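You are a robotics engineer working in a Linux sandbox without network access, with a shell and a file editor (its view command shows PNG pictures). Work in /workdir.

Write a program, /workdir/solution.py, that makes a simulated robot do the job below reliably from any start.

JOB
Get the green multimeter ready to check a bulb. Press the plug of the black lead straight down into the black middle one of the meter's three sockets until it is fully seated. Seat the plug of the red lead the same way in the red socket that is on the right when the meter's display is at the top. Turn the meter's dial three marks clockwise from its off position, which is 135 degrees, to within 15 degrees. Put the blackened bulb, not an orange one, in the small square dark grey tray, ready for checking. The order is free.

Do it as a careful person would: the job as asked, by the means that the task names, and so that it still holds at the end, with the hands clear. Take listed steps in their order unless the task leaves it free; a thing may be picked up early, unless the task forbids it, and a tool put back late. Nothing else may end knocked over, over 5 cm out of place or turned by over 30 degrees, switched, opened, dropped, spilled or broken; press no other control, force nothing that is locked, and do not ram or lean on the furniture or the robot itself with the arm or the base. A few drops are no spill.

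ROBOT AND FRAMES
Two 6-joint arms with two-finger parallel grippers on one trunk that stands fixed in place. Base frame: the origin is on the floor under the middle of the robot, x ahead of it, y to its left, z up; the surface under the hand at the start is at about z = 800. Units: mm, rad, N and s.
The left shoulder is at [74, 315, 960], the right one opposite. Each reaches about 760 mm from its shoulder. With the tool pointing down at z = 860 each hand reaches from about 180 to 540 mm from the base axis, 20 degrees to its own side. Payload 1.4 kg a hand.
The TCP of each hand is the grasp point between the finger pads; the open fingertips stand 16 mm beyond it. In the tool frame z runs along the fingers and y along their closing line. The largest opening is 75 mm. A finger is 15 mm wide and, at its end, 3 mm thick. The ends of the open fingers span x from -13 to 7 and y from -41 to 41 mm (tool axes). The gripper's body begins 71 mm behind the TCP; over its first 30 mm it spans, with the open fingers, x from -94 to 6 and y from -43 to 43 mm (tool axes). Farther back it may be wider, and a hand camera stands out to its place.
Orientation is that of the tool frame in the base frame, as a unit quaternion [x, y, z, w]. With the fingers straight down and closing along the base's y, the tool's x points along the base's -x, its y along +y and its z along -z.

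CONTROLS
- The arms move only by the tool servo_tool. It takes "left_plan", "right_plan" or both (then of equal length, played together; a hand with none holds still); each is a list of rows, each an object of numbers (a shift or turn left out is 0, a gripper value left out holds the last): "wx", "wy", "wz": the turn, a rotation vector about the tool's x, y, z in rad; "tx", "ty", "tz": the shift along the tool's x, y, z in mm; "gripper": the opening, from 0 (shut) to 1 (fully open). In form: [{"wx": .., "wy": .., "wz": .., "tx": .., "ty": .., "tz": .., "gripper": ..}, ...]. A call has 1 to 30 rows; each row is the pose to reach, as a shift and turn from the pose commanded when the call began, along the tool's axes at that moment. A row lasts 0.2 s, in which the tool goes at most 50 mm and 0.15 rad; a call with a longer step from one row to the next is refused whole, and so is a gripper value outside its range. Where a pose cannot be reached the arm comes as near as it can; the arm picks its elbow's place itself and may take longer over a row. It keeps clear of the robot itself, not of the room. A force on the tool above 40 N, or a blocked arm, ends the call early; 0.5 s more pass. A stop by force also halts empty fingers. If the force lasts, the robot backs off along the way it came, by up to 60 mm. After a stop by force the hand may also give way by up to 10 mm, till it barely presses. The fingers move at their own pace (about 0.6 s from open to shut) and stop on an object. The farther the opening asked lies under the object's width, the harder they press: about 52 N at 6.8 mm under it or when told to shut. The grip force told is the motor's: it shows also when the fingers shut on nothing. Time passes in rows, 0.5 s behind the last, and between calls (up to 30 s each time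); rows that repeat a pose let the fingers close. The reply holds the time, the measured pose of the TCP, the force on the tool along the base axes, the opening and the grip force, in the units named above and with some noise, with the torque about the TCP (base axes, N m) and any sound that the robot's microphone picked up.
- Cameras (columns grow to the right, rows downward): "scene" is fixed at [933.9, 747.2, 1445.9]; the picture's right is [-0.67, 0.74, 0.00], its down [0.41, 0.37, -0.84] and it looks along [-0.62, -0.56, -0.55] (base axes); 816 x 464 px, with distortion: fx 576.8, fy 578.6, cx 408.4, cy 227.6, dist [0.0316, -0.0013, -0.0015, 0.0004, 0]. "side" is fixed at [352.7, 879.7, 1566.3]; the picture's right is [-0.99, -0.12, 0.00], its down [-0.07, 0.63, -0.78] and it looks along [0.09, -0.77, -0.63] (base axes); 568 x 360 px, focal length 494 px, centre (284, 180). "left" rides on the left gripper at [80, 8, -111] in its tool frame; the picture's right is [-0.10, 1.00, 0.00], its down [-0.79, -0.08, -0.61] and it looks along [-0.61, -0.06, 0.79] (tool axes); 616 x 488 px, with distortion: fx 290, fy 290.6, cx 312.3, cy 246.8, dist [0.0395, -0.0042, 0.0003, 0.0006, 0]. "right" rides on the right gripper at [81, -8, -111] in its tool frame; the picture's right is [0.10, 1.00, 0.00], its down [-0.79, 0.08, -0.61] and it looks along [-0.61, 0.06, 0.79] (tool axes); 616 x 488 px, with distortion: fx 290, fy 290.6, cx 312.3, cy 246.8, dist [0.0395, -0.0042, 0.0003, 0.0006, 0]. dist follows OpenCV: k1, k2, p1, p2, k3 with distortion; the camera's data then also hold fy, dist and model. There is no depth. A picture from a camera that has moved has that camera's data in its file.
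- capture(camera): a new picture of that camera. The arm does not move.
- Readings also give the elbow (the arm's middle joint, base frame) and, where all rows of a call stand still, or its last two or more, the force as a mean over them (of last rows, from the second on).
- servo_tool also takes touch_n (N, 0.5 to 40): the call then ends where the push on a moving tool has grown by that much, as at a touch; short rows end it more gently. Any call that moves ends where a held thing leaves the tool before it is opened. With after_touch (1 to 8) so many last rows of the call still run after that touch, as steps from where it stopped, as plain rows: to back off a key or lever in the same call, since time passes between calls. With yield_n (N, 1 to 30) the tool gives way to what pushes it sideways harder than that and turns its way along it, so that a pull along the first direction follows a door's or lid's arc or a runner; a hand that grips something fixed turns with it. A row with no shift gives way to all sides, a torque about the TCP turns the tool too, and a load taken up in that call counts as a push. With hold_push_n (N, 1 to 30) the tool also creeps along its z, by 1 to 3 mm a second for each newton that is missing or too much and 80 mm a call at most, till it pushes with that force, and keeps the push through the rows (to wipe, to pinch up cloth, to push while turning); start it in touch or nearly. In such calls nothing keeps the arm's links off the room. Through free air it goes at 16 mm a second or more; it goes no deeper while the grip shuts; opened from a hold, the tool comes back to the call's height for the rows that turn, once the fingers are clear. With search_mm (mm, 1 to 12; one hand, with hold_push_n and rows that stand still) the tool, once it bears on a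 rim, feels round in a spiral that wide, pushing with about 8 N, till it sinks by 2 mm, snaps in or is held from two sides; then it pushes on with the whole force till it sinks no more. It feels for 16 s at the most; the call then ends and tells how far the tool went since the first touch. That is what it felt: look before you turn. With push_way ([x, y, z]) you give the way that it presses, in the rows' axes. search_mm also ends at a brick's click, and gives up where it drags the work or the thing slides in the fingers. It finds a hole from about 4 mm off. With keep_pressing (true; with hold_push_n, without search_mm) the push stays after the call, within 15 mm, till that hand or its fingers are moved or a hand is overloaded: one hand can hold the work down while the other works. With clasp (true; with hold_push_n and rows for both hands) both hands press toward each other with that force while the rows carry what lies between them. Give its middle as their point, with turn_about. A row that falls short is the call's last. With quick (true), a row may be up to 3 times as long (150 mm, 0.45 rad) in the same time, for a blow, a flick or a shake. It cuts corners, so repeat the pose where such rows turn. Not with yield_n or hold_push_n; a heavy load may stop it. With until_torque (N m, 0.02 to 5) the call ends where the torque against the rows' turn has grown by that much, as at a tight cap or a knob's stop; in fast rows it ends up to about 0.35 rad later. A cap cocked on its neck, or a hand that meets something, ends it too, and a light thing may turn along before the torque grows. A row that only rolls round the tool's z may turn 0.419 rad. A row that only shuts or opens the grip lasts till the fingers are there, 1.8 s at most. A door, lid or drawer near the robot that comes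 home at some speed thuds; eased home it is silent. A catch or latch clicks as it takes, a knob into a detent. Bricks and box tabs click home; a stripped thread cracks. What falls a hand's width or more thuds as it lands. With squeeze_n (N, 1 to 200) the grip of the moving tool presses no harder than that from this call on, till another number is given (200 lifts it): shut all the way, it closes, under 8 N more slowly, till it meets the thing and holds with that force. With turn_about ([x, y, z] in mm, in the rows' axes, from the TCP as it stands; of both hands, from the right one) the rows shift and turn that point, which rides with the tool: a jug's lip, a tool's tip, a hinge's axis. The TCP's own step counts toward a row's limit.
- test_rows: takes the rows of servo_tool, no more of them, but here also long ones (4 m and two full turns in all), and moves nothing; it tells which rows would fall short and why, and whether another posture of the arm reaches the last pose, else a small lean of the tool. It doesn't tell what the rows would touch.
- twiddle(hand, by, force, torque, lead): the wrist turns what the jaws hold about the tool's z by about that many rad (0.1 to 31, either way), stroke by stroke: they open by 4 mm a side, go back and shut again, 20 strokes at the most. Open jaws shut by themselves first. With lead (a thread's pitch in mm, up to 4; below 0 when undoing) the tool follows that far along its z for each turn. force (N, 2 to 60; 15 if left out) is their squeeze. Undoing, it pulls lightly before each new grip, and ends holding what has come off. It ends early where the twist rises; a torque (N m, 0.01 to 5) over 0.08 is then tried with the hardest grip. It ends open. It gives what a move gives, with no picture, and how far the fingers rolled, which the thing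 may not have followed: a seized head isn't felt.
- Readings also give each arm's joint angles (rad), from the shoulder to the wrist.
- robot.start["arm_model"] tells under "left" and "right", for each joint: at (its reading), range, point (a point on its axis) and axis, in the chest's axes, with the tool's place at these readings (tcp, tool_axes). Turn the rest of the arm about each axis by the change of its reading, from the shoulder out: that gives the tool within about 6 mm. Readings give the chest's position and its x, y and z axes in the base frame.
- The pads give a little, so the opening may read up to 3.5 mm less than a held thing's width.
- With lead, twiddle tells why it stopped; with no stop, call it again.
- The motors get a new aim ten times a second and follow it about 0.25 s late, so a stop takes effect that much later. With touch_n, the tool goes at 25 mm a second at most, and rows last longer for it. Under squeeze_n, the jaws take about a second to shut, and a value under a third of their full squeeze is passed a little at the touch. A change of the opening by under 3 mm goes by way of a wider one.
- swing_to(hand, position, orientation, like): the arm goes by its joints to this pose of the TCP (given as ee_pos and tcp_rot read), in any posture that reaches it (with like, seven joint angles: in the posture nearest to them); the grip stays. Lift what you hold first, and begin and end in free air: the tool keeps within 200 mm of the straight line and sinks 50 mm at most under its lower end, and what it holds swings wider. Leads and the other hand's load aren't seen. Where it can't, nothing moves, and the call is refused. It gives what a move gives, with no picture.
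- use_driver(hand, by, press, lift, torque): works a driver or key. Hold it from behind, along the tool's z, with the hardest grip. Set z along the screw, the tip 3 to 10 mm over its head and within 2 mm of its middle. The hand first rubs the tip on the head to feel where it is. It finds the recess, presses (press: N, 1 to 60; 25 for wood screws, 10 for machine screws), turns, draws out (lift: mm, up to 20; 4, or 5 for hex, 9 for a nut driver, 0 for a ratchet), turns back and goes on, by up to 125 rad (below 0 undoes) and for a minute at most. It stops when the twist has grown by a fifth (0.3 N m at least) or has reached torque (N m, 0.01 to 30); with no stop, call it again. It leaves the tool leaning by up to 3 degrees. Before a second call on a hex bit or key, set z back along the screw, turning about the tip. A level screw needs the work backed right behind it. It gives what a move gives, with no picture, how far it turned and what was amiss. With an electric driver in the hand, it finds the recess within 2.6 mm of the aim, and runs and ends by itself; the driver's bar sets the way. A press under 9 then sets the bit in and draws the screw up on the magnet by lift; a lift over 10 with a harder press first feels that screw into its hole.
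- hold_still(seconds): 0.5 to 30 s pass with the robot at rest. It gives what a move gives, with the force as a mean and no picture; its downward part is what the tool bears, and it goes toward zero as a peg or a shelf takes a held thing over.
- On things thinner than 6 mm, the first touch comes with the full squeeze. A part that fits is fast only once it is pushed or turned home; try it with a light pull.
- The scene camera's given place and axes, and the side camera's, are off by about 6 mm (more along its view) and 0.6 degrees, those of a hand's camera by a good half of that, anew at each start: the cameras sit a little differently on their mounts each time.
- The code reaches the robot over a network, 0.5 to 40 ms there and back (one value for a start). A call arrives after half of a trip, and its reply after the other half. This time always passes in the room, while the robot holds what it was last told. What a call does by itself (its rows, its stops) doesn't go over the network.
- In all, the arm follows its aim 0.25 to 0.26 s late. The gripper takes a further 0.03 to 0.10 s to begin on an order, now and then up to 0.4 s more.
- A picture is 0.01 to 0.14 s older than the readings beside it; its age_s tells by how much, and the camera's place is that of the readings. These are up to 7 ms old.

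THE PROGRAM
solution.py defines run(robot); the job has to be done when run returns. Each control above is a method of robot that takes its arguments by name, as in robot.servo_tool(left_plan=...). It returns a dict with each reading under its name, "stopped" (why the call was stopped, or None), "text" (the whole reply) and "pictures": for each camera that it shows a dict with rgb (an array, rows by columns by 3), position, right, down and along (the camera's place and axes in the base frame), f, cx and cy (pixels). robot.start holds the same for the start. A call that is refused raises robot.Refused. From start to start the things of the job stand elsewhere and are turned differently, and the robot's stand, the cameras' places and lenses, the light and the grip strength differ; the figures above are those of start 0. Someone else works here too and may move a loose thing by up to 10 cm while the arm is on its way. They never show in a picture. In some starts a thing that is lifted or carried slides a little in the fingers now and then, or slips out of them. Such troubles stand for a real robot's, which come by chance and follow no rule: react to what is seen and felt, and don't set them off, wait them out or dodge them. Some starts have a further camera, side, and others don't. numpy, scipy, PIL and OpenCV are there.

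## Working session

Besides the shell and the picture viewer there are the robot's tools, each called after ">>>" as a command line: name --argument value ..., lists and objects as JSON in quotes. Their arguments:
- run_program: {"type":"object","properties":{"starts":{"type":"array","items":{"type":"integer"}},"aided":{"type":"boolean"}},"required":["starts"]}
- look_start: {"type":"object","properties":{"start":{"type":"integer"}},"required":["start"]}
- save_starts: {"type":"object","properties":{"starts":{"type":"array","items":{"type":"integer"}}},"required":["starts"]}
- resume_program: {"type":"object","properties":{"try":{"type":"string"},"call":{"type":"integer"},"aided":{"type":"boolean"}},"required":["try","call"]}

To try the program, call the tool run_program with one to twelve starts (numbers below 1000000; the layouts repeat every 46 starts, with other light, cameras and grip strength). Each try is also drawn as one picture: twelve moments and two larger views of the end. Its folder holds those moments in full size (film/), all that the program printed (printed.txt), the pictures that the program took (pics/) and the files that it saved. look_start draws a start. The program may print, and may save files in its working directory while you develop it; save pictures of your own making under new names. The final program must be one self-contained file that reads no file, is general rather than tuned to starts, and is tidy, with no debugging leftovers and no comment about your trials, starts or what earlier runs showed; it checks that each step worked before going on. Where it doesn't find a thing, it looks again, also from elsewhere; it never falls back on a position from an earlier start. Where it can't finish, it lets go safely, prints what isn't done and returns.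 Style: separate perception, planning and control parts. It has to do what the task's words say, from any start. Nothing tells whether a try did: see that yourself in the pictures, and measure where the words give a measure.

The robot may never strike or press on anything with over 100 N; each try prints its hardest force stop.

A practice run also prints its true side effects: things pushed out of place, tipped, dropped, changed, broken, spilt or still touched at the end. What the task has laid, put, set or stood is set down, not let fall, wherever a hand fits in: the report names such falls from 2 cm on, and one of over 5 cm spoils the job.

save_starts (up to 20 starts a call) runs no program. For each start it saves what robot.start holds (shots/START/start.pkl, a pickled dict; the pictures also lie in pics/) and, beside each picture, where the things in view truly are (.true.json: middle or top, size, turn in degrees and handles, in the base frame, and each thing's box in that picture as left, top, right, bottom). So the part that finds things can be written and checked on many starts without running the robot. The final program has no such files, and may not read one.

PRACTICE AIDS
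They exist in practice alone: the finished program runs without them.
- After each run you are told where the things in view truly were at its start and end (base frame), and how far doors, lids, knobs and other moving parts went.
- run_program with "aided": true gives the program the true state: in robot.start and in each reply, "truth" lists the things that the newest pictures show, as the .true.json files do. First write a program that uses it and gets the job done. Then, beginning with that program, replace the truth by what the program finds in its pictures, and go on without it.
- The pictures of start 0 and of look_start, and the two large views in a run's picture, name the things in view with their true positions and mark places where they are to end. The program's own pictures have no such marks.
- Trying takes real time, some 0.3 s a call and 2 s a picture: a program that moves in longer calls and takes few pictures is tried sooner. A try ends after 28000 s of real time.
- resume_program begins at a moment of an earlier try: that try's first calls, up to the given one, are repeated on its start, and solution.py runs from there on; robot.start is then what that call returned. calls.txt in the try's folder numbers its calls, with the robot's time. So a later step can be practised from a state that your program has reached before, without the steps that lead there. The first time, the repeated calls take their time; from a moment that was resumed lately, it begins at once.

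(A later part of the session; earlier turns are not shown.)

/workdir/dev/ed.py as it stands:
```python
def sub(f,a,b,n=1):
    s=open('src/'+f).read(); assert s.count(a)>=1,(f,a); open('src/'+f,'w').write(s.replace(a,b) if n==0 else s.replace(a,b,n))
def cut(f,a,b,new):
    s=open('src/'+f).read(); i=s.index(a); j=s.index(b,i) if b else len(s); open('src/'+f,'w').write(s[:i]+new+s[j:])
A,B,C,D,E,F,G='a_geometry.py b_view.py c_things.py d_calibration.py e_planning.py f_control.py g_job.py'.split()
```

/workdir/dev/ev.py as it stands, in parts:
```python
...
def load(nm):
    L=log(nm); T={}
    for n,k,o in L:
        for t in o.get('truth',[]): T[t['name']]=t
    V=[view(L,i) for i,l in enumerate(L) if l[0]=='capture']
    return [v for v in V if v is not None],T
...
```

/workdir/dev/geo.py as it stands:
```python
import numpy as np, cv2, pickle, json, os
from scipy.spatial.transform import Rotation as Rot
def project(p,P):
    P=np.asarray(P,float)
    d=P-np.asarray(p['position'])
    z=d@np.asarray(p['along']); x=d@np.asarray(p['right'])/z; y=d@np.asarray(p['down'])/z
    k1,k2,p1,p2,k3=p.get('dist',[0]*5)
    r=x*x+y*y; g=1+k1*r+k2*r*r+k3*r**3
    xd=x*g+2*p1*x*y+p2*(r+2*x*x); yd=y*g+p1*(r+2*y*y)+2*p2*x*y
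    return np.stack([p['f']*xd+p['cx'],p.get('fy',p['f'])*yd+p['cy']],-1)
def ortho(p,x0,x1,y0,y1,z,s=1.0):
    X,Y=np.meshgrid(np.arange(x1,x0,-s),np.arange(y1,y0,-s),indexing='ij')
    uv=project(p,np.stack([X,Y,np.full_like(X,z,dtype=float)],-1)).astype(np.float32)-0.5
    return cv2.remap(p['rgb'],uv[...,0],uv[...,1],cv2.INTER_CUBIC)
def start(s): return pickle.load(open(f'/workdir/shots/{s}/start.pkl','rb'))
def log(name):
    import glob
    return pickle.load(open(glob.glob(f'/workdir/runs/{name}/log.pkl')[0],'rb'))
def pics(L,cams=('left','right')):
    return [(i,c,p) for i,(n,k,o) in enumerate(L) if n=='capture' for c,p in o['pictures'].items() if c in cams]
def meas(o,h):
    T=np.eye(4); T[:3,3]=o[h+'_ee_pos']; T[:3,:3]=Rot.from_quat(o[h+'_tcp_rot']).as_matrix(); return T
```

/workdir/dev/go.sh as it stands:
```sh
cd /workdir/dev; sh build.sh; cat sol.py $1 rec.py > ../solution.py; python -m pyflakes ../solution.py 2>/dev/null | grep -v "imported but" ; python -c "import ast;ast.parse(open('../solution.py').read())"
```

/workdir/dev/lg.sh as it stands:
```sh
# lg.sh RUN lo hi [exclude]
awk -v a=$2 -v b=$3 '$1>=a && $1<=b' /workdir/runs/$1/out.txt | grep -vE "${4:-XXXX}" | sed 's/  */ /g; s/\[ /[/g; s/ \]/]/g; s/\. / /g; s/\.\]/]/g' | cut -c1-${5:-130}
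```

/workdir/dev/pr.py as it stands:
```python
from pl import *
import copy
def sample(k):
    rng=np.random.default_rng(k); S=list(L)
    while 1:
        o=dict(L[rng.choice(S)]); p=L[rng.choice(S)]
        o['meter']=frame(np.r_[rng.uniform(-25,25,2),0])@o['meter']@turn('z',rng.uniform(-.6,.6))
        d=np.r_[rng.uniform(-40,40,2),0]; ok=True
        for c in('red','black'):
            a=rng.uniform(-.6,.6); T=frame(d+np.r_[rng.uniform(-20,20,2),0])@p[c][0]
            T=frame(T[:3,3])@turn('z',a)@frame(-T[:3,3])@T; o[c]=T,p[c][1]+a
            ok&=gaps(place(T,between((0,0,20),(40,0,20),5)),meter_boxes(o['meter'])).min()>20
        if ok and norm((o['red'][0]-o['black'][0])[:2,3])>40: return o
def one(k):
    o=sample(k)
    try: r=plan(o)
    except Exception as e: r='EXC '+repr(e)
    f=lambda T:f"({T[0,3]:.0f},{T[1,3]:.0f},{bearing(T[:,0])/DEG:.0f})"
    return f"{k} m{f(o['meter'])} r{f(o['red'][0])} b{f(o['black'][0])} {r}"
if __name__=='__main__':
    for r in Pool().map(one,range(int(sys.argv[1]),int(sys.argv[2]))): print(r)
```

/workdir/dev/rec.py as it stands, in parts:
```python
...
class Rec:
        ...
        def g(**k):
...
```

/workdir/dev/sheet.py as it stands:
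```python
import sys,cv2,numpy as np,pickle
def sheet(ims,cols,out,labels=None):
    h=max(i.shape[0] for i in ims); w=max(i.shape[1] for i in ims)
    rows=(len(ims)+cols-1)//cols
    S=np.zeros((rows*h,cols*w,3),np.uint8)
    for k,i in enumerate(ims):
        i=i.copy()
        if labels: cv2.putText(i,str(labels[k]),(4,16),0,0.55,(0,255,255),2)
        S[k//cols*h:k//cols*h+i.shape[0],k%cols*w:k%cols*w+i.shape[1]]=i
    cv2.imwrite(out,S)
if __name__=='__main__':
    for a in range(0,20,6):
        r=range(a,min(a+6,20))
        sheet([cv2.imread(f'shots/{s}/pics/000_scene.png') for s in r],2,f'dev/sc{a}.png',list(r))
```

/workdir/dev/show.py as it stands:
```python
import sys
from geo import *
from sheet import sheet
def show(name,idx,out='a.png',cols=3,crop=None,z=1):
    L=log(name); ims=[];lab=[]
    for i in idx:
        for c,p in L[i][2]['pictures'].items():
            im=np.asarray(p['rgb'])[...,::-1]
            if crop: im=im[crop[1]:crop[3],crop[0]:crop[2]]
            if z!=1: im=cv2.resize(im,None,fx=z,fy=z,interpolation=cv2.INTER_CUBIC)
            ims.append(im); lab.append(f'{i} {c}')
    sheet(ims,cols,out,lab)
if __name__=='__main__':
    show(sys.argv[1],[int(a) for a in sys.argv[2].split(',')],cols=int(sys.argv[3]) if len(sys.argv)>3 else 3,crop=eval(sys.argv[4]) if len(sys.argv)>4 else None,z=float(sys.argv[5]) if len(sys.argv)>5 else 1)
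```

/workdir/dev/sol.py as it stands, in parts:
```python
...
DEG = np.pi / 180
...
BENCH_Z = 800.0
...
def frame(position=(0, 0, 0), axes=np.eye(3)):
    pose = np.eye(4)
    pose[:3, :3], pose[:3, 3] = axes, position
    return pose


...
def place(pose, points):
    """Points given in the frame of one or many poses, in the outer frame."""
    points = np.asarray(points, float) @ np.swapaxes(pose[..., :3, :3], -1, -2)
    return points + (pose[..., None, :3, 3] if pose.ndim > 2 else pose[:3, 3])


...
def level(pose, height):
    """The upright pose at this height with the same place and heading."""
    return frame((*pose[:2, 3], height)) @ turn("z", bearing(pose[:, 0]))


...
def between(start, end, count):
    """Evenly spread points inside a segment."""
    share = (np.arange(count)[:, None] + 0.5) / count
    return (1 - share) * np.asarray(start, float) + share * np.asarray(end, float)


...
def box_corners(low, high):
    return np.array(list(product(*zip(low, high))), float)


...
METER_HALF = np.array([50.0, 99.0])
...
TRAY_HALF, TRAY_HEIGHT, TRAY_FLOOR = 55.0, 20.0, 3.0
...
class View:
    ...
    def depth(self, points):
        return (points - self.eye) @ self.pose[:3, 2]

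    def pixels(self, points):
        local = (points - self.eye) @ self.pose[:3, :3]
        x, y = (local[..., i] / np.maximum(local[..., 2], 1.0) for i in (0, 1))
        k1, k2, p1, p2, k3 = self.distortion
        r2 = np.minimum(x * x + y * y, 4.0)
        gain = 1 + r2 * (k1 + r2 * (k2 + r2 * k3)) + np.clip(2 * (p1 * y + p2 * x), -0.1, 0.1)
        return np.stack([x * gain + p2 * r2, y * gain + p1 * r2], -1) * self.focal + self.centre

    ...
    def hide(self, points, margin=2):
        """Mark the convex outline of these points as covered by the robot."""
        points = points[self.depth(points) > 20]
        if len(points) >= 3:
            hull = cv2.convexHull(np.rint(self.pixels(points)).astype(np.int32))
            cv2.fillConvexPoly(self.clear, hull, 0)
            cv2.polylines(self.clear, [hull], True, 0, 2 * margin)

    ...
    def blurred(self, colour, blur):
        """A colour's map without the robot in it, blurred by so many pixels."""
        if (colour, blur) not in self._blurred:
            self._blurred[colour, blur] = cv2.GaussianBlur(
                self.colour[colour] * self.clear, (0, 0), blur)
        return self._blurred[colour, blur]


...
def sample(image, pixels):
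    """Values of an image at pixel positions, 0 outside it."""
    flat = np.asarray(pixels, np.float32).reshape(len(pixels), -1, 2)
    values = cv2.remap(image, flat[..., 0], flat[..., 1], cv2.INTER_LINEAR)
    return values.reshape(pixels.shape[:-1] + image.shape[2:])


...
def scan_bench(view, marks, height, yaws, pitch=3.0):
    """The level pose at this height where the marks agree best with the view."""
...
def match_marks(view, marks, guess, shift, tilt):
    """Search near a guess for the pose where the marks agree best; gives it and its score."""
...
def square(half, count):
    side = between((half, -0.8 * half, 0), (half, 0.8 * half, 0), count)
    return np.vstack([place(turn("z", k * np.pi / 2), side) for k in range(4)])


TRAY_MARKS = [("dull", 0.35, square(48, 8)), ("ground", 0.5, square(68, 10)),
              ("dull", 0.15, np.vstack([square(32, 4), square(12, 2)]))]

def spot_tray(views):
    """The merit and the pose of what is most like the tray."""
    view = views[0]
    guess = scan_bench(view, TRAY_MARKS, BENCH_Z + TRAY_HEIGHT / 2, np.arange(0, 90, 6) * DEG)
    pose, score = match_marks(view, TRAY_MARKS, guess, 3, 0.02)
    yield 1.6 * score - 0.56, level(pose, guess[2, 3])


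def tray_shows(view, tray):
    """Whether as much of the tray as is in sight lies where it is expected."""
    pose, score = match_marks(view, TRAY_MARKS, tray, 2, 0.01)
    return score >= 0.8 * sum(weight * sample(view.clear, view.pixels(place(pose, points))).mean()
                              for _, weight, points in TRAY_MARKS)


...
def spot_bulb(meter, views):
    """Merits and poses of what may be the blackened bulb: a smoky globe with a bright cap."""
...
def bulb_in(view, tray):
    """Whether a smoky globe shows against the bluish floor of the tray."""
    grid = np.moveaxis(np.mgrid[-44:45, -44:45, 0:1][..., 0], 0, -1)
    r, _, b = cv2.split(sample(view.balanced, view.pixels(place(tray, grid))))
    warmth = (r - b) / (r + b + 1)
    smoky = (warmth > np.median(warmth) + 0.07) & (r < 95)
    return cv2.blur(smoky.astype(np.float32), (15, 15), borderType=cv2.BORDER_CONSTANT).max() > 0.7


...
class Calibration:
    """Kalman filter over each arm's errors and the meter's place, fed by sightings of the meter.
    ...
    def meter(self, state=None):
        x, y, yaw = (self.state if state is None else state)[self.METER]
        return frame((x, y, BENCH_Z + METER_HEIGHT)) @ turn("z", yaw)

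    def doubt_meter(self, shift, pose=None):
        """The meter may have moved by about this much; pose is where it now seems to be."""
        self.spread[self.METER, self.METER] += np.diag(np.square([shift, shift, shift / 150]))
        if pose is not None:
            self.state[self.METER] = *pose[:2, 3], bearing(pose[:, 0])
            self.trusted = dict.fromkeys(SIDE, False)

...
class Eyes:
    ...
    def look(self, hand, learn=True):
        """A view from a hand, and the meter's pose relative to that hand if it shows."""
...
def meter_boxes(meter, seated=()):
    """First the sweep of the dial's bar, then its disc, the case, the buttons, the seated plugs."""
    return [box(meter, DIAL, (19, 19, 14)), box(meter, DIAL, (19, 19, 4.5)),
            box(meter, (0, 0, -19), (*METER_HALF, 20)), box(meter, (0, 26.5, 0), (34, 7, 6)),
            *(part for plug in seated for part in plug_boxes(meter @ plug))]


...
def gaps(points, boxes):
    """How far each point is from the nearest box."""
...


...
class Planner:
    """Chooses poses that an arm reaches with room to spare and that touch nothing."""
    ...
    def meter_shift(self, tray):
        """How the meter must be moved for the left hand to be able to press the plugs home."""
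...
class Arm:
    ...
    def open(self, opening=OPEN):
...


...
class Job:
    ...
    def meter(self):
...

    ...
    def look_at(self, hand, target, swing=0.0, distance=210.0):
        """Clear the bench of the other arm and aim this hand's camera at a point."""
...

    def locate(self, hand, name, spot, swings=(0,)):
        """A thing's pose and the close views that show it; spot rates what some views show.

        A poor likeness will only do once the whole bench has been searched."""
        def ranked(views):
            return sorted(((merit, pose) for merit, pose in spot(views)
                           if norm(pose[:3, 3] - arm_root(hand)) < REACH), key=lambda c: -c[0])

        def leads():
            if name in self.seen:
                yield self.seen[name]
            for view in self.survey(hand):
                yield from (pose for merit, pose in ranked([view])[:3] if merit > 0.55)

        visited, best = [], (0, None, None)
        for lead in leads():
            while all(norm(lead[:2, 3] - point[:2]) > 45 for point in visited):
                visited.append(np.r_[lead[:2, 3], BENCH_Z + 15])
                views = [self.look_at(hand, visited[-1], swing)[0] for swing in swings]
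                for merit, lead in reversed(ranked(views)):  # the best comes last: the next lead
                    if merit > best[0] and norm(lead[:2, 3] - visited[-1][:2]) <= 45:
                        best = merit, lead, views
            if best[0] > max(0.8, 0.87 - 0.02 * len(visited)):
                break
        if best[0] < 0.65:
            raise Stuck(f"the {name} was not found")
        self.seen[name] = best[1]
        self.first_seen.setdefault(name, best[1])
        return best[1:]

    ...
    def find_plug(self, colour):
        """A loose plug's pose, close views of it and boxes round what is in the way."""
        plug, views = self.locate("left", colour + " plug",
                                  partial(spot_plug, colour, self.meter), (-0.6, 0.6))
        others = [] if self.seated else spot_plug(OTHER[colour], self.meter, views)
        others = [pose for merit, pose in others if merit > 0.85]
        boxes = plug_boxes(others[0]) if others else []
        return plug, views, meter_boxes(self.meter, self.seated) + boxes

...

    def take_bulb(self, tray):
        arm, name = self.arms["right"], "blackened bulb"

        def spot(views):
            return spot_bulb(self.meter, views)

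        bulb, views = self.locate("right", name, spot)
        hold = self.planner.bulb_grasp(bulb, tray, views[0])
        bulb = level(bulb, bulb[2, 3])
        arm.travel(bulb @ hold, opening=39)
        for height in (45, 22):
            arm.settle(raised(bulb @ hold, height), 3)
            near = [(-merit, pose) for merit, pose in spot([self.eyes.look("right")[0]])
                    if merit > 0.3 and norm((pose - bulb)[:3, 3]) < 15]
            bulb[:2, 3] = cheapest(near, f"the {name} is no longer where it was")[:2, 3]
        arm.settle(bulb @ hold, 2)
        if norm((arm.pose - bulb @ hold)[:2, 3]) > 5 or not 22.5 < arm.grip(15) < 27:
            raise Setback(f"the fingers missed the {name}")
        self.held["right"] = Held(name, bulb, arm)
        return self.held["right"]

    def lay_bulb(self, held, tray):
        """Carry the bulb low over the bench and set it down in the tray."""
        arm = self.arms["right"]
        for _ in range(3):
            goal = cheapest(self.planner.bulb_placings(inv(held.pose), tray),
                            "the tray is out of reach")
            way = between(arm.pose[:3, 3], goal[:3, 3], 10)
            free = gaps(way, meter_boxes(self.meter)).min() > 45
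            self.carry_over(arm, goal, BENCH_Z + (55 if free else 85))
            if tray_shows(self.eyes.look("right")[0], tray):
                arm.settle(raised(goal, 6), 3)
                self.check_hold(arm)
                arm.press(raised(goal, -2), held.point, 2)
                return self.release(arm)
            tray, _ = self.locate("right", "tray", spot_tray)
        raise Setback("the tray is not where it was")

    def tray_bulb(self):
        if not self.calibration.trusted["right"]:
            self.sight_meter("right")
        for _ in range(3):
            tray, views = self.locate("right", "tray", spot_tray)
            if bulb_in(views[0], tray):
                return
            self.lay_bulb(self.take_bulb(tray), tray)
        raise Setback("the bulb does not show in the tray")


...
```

```bash
cd /workdir/dev; python - <<'E'
from ed import *
cut(C,"def spot_tray(views):","def tray_shows",'''def spot_tray(meter, views):
    """The merit and the pose of what is most like the tray: dull within, bare bench all round."""
    view = views[0]
    view.hide(place(meter, box_corners((*-METER_HALF, BENCH_Z - meter[2, 3]), (*METER_HALF, 0))))
    guess = scan_bench(view, TRAY_MARKS, BENCH_Z + TRAY_HEIGHT / 2, np.arange(0, 90, 6) * DEG)
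    pose, _ = match_marks(view, TRAY_MARKS, guess, 3, 0.02)
    rings = [sample(view.blurred(colour, 0.5), view.pixels(place(pose, square(half, 8))))
             for colour, half in (("dull", 30), ("dull", 48), ("ground", 68))]
    yield np.prod(rings, 0).mean() + 0.1, level(pose, guess[2, 3])


''')
sub(B,'''        if (colour, blur) not in self._blurred:
''','''        if (colour, blur) not in self._blurred:
            self._blurred = dict(list(self._blurred.items())[-7:])
''')
sub(G,"def locate(self, hand, name, spot, swings=(0,)):","def locate(self, hand, name, spot, swings=(0,), distance=210.0):")
sub(G,"views = [self.look_at(hand, visited[-1], swing)[0] for swing in swings]","views = [self.look_at(hand, visited[-1], swing, distance)[0] for swing in swings]")
sub(G,'''    def take_bulb(self, tray):
        arm, name = self.arms["right"], "blackened bulb"

        def spot(views):
            return spot_bulb(self.meter, views)

''','''    def find_tray(self):
        return self.locate("right", "tray", spot_tray, distance=260)

    def take_bulb(self, tray):
        arm, name = self.arms["right"], "blackened bulb"
''')
sub(G,'self.locate("right", name, spot)','self.locate("right", name, spot_bulb)')
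sub(G,'''            near = [(-merit, pose) for merit, pose in spot([self.eyes.look("right")[0]])
''','''            view, _ = self.eyes.look("right")
            near = [(-merit, pose) for merit, pose in spot_bulb(self.meter, [view])
''')
sub(G,'tray, _ = self.locate("right", "tray", spot_tray)','tray, _ = self.find_tray()')
sub(G,'tray, views = self.locate("right", "tray", spot_tray)','tray, views = self.find_tray()')
sub(G,'''        plug, views = self.locate("left", colour + " plug",
                                  partial(spot_plug, colour, self.meter), (-0.6, 0.6))''','''        plug, views = self.locate("left", colour + " plug", partial(spot_plug, colour), (-0.6, 0.6))''')
sub(G,"for merit, pose in spot(views)\n","for merit, pose in spot(self.meter, views)\n")
E
sh go.sh none.py; awk 'length>100' sol.py
cat > tr2.py <<'E'
from ih6 import view
from sol import *
import glob,pickle
from multiprocessing import Pool
def bi(view, tray):
    grid = np.moveaxis(np.mgrid[-44:45, -44:45, 0:1][..., 0], 0, -1)
    r, _, b = cv2.split(sample(view.balanced, view.pixels(place(tray, grid))))
    warmth = (r - b) / (r + b + 1); out=[]
    for w,m in((0.07,95),(0.04,95),(0.1,95),(0.07,80),(0.07,110)):
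        smoky = (warmth > np.median(warmth) + w) & (r < m)
        out.append(cv2.blur(smoky.astype(np.float32), (15, 15), borderType=cv2.BORDER_CONSTANT).max())
    return out
R=pickle.load(open('tr1.pkl','rb'))
def one(d):
    log=pickle.load(open('../runs/'+d+'/log.pkl','rb')); out=[]
    for r in R:
        if r[0]==d and r[2]=='right' and r[6]<30 and r[7]>0.55:
            i=r[1]; g=dict(pic=log[i][2]['pictures']['right'],**log[i][2]['dbg']); v=view(g); m,p=list(spot_tray(g['meter'],[v]))[0]
            B=[t['centre'] for n,k,o in log[:i+1] for t in o.get('truth',[]) if t['name']=='blackened bulb']
            out.append((d,i,bool(B) and norm(np.array(B[-1][:2])-p[:2,3])<55,round(v.depth(p[:3,3])),bi(v,p)))
    return out
if __name__=='__main__':
    O=sum(Pool().map(one,sorted({r[0] for r in R})),[]); np.set_printoptions(precision=2,suppress=True)
    for t in(True,False):
        A=np.array([o[4] for o in O if o[2]==t]); print(t,len(A)); print(np.sort(A,0)[:5] if t else np.sort(A,0)[-5:])
    print([o[:4] for o in O if o[2] and o[4][0]<0.85],[o[:4] for o in O if not o[2] and o[4][0]>0.4])
E
python tr2.py
```

```text
True 87
[[0.92 0.95 0.88 0.88 0.95]
 [0.92 0.95 0.88 0.89 0.95]
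 [0.93 0.95 0.89 0.89 0.95]
 [0.93 0.95 0.89 0.89 0.96]
 [0.93 0.95 0.9  0.89 0.96]]
False 129
[[0.98 0.99 0.96 0.96 0.99]
 [0.98 1.   0.96 0.96 0.99]
 [0.99 1.   0.97 0.97 1.  ]
 [1.   1.   0.97 0.99 1.  ]
 [1.   1.   0.98 1.   1.  ]]
[] [('018_start20', 31, np.False_, 199), ('018_start21', 31, np.False_, 208), ('018_start23', 31, np.False_, 201), ('018_start24', 31, np.False_, 201), ('018_start25', 31, np.False_, 202), ('018_start26', 35, np.False_, 207), ('018_start27', 33, np.False_, 201), ('018_start28', 31, np.False_, 201), ('018_start30', 36, np.False_, 190), ('018_start31', 37, np.False_, 207), ('018_start32', 33, np.False_, 201), ('018_start68', 33, np.False_, 200), ('021_start616', 33, np.False_, 190), ('021_start616', 36, np.False_, 300), ('021_start616', 41, np.False_, 305), ('021_start76', 36, np.False_, 204), ('027_start1015', 31, np.False_, 203), ('027_start1023', 31, np.False_, 198), ('027_start1026', 33, np.False_, 198), ('027_start1030', 31, np.False_, 205), ('027_start1032', 31, np.False_, 199), ('027_start1034', 32, np.False_, 199), ('027_start1039', 32, np.False_, 194), ('027_start1042', 34, np.False_, 206), ('027_start1045', 40, np.False_, 209), ('027_start1046', 31, np.False_, 205), ('027_start1047', 32, np.False_, 209), ('028_start1023', 31, np.False_, 198), ('028_start1034', 31, np.False_, 197), ('028_start1112', 33, np.False_, 194), ('028_start1115', 31, np.False_, 204), ('028_start1117', 31, np.False_, 201), ('028_start1118', 34, np.False_, 194), ('028_start1126', 34, np.False_, 197), ('029_start1156', 38, np.False_, 205), ('029_start1158', 32, np.False_, 201), ('029_start1161', 32, np.False_, 202), ('029_start1163', 32, np.False_, 203), ('029_start1164', 34, np.False_, 204), ('029_start1167', 35, np.False_, 197), ('029_start1172', 31, np.False_,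 204), ('029_start1181', 38, np.False_, 203), ('029_start1182', 34, np.False_, 192), ('029_start1207', 37, np.False_, 203), ('029_start1218', 31, np.False_, 205), ('030_start1256', 34, np.False_, 192), ('030_start1260', 31, np.False_, 207), ('030_start1264', 35, np.False_, 196), ('030_start1270', 31, np.False_, 203), ('030_start1272', 35, np.False_, 192), ('030_start1274', 32, np.False_, 197), ('030_start1275', 31, np.False_, 204), ('030_start1300', 31, np.False_, 204), ('030_start1302', 31, np.False_, 208), ('031_start1298', 11, np.False_, 302)]
```

```bash
cd /workdir/dev; sed -i "s/out.append((d,i,bool(B) and norm(np.array(B\[-1\]\[:2\])-p\[:2,3\])<55,/out.append((d,i,any(' grip right' in l and int(l.split()[0])<i for l in open('..\/runs\/'+d+'\/out.txt')),/" tr2.py; python tr2.py; sh lg.sh 031_start1298 5 30 "settled\|TRUE\|meter fit" 200; python show.py 031_start1298 11,13 2
```

```text
True 141
[[0.92 0.94 0.26 0.88 0.94]
 [0.92 0.94 0.88 0.88 0.95]
 [0.92 0.94 0.88 0.89 0.95]
 [0.93 0.95 0.88 0.89 0.95]
 [0.93 0.95 0.89 0.89 0.95]]
False 75
[[0.   0.   0.   0.   0.  ]
 [0.   0.   0.   0.   0.  ]
 [0.   0.   0.   0.   0.  ]
 [0.   0.01 0.   0.   0.  ]
 [0.93 1.   0.05 0.93 0.93]]
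[] [('031_start1298', 11, False, 302)]
5 spot meter [627.2 48 837.4 0 -0.4 88.1] 0.87
7 mount right 0.95 [85.1 -5.3 -110.5]
8 meter fit 188 0.92 [3 -0.7 8.9 -2.5 0.4 0]
9 spot_tray 1 0.65 [299 -149 810 0 0 78]
11 meter fit none
11 spot_tray 1 0.73 [402 -28 810 0 0 0]
12 TRUE red bench probe [678.0, 154.0, 805.0] -174.0 5
13 meter fit 75 0.86 [-5.5 -0.4 0.8 -0.1 1.1 0.9]
13 spot_tray 1 0.88 [408 -9 810 0 0 84]
14 spot_bulb 1 0.83 [584 -106 812 -3 3 86] 0.43 [706 467 812 -3 8 88]
16 meter fit 153 0.92 [-3.8 -1.7 -1.3 0.1 0.5 -0.1]
16 spot_bulb 1 0.94 [574 -104 812 -6 4 99] 0.43 [713 -175 812 10 3 -148]
16 bulb grasp lean 20 heading 0
19 settled [-0.7 -0.3 -0.8]
20 meter fit 63 0.97 [2.5 2.2 -0 0.2 -0.1 0.3]
20 spot_bulb 1 0.77 [574 -104 812 -7 0 90] 0.44 [689 32 850 12 2 -135]
21 settled [0.4 -0.2 1.8]
22 meter fit 45 1.0 [1.5 -1.4 -1 -0.5 -0.3 0]
22 spot_bulb 1 0.55 [573 -106 813 -11 8 99] 0.54 [673 12 850 -4 10 57]
23 settled [-0.2 0.5 1.4]
24 grip right 24.0 12.3
26 TRUE blackened bulb [418.0, -16.0, 847.0] -148.0 80
27 meter fit 178 0.93 [0.3 0.2 3.4 -0.4 -0.1 0.1]
28 TRUE blackened bulb [418.0, -17.0, 818.0] -147.0 80
28 settled [-0.1 -0.4 -1.3]
```

View /workdir/dev/a.png

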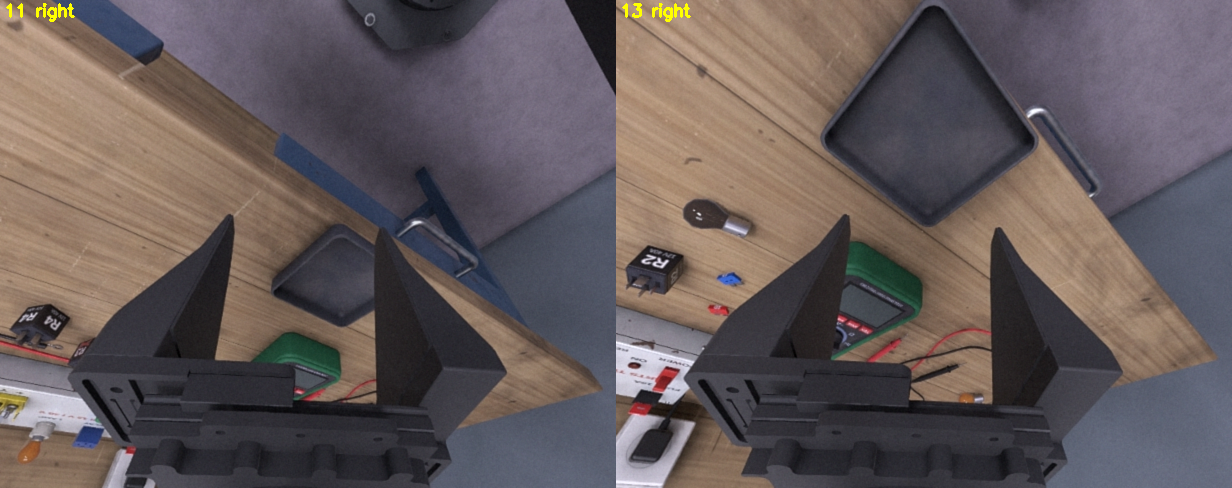

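```bash
cd /workdir/dev; python - <<'E'
from ed import *
sub(C,'''    r, _, b = cv2.split(sample(view.balanced, view.pixels(place(tray, grid))))
''','''    pixels = view.pixels(place(tray, grid))
    r, _, b = cv2.split(sample(view.balanced, pixels))
''')
sub(C,'''    smoky = (warmth > np.median(warmth) + 0.07) & (r < 95)
    return cv2.blur(smoky.astype(np.float32), (15, 15), borderType=cv2.BORDER_CONSTANT).max() > 0.7''','''    smoky = ((warmth > np.median(warmth) + 0.07) & (r < 95)) * sample(view.clear, pixels)
    return cv2.blur(smoky, (15, 15), borderType=cv2.BORDER_CONSTANT).max() > 0.7''')
E
sh go.sh none.py; cp -r src src_031; python -c "
print([46*29+l for l in (0,1,2,3,4,5,7,9,15,16,19)])"; python - <<'E'
from pr import *
for k in(13,18,33,226):
    o=sample(k); C=Calibration(); C.doubt_meter(1,o['meter']); P=Planner(C); sh=P.meter_shift(None); m=frame(sh)@o['meter']
    print(k,sh.round(),[gaps(place(o[c][0],between((0,0,20),(40,0,20),5)),meter_boxes(m)).min().round() for c in('red','black')])
E
```

```text
[1334, 1335, 1336, 1337, 1338, 1339, 1341, 1343, 1349, 1350, 1353]
13 [-42.  42.   0.] [np.float64(5.0), np.float64(18.0)]
18 [-53.  37.   0.] [np.float64(-12.0), np.float64(9.0)]
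33 [-90.  63.   0.] [np.float64(-18.0), np.float64(128.0)]
226 [-21.  21.   0.] [np.float64(14.0), np.float64(48.0)]
```

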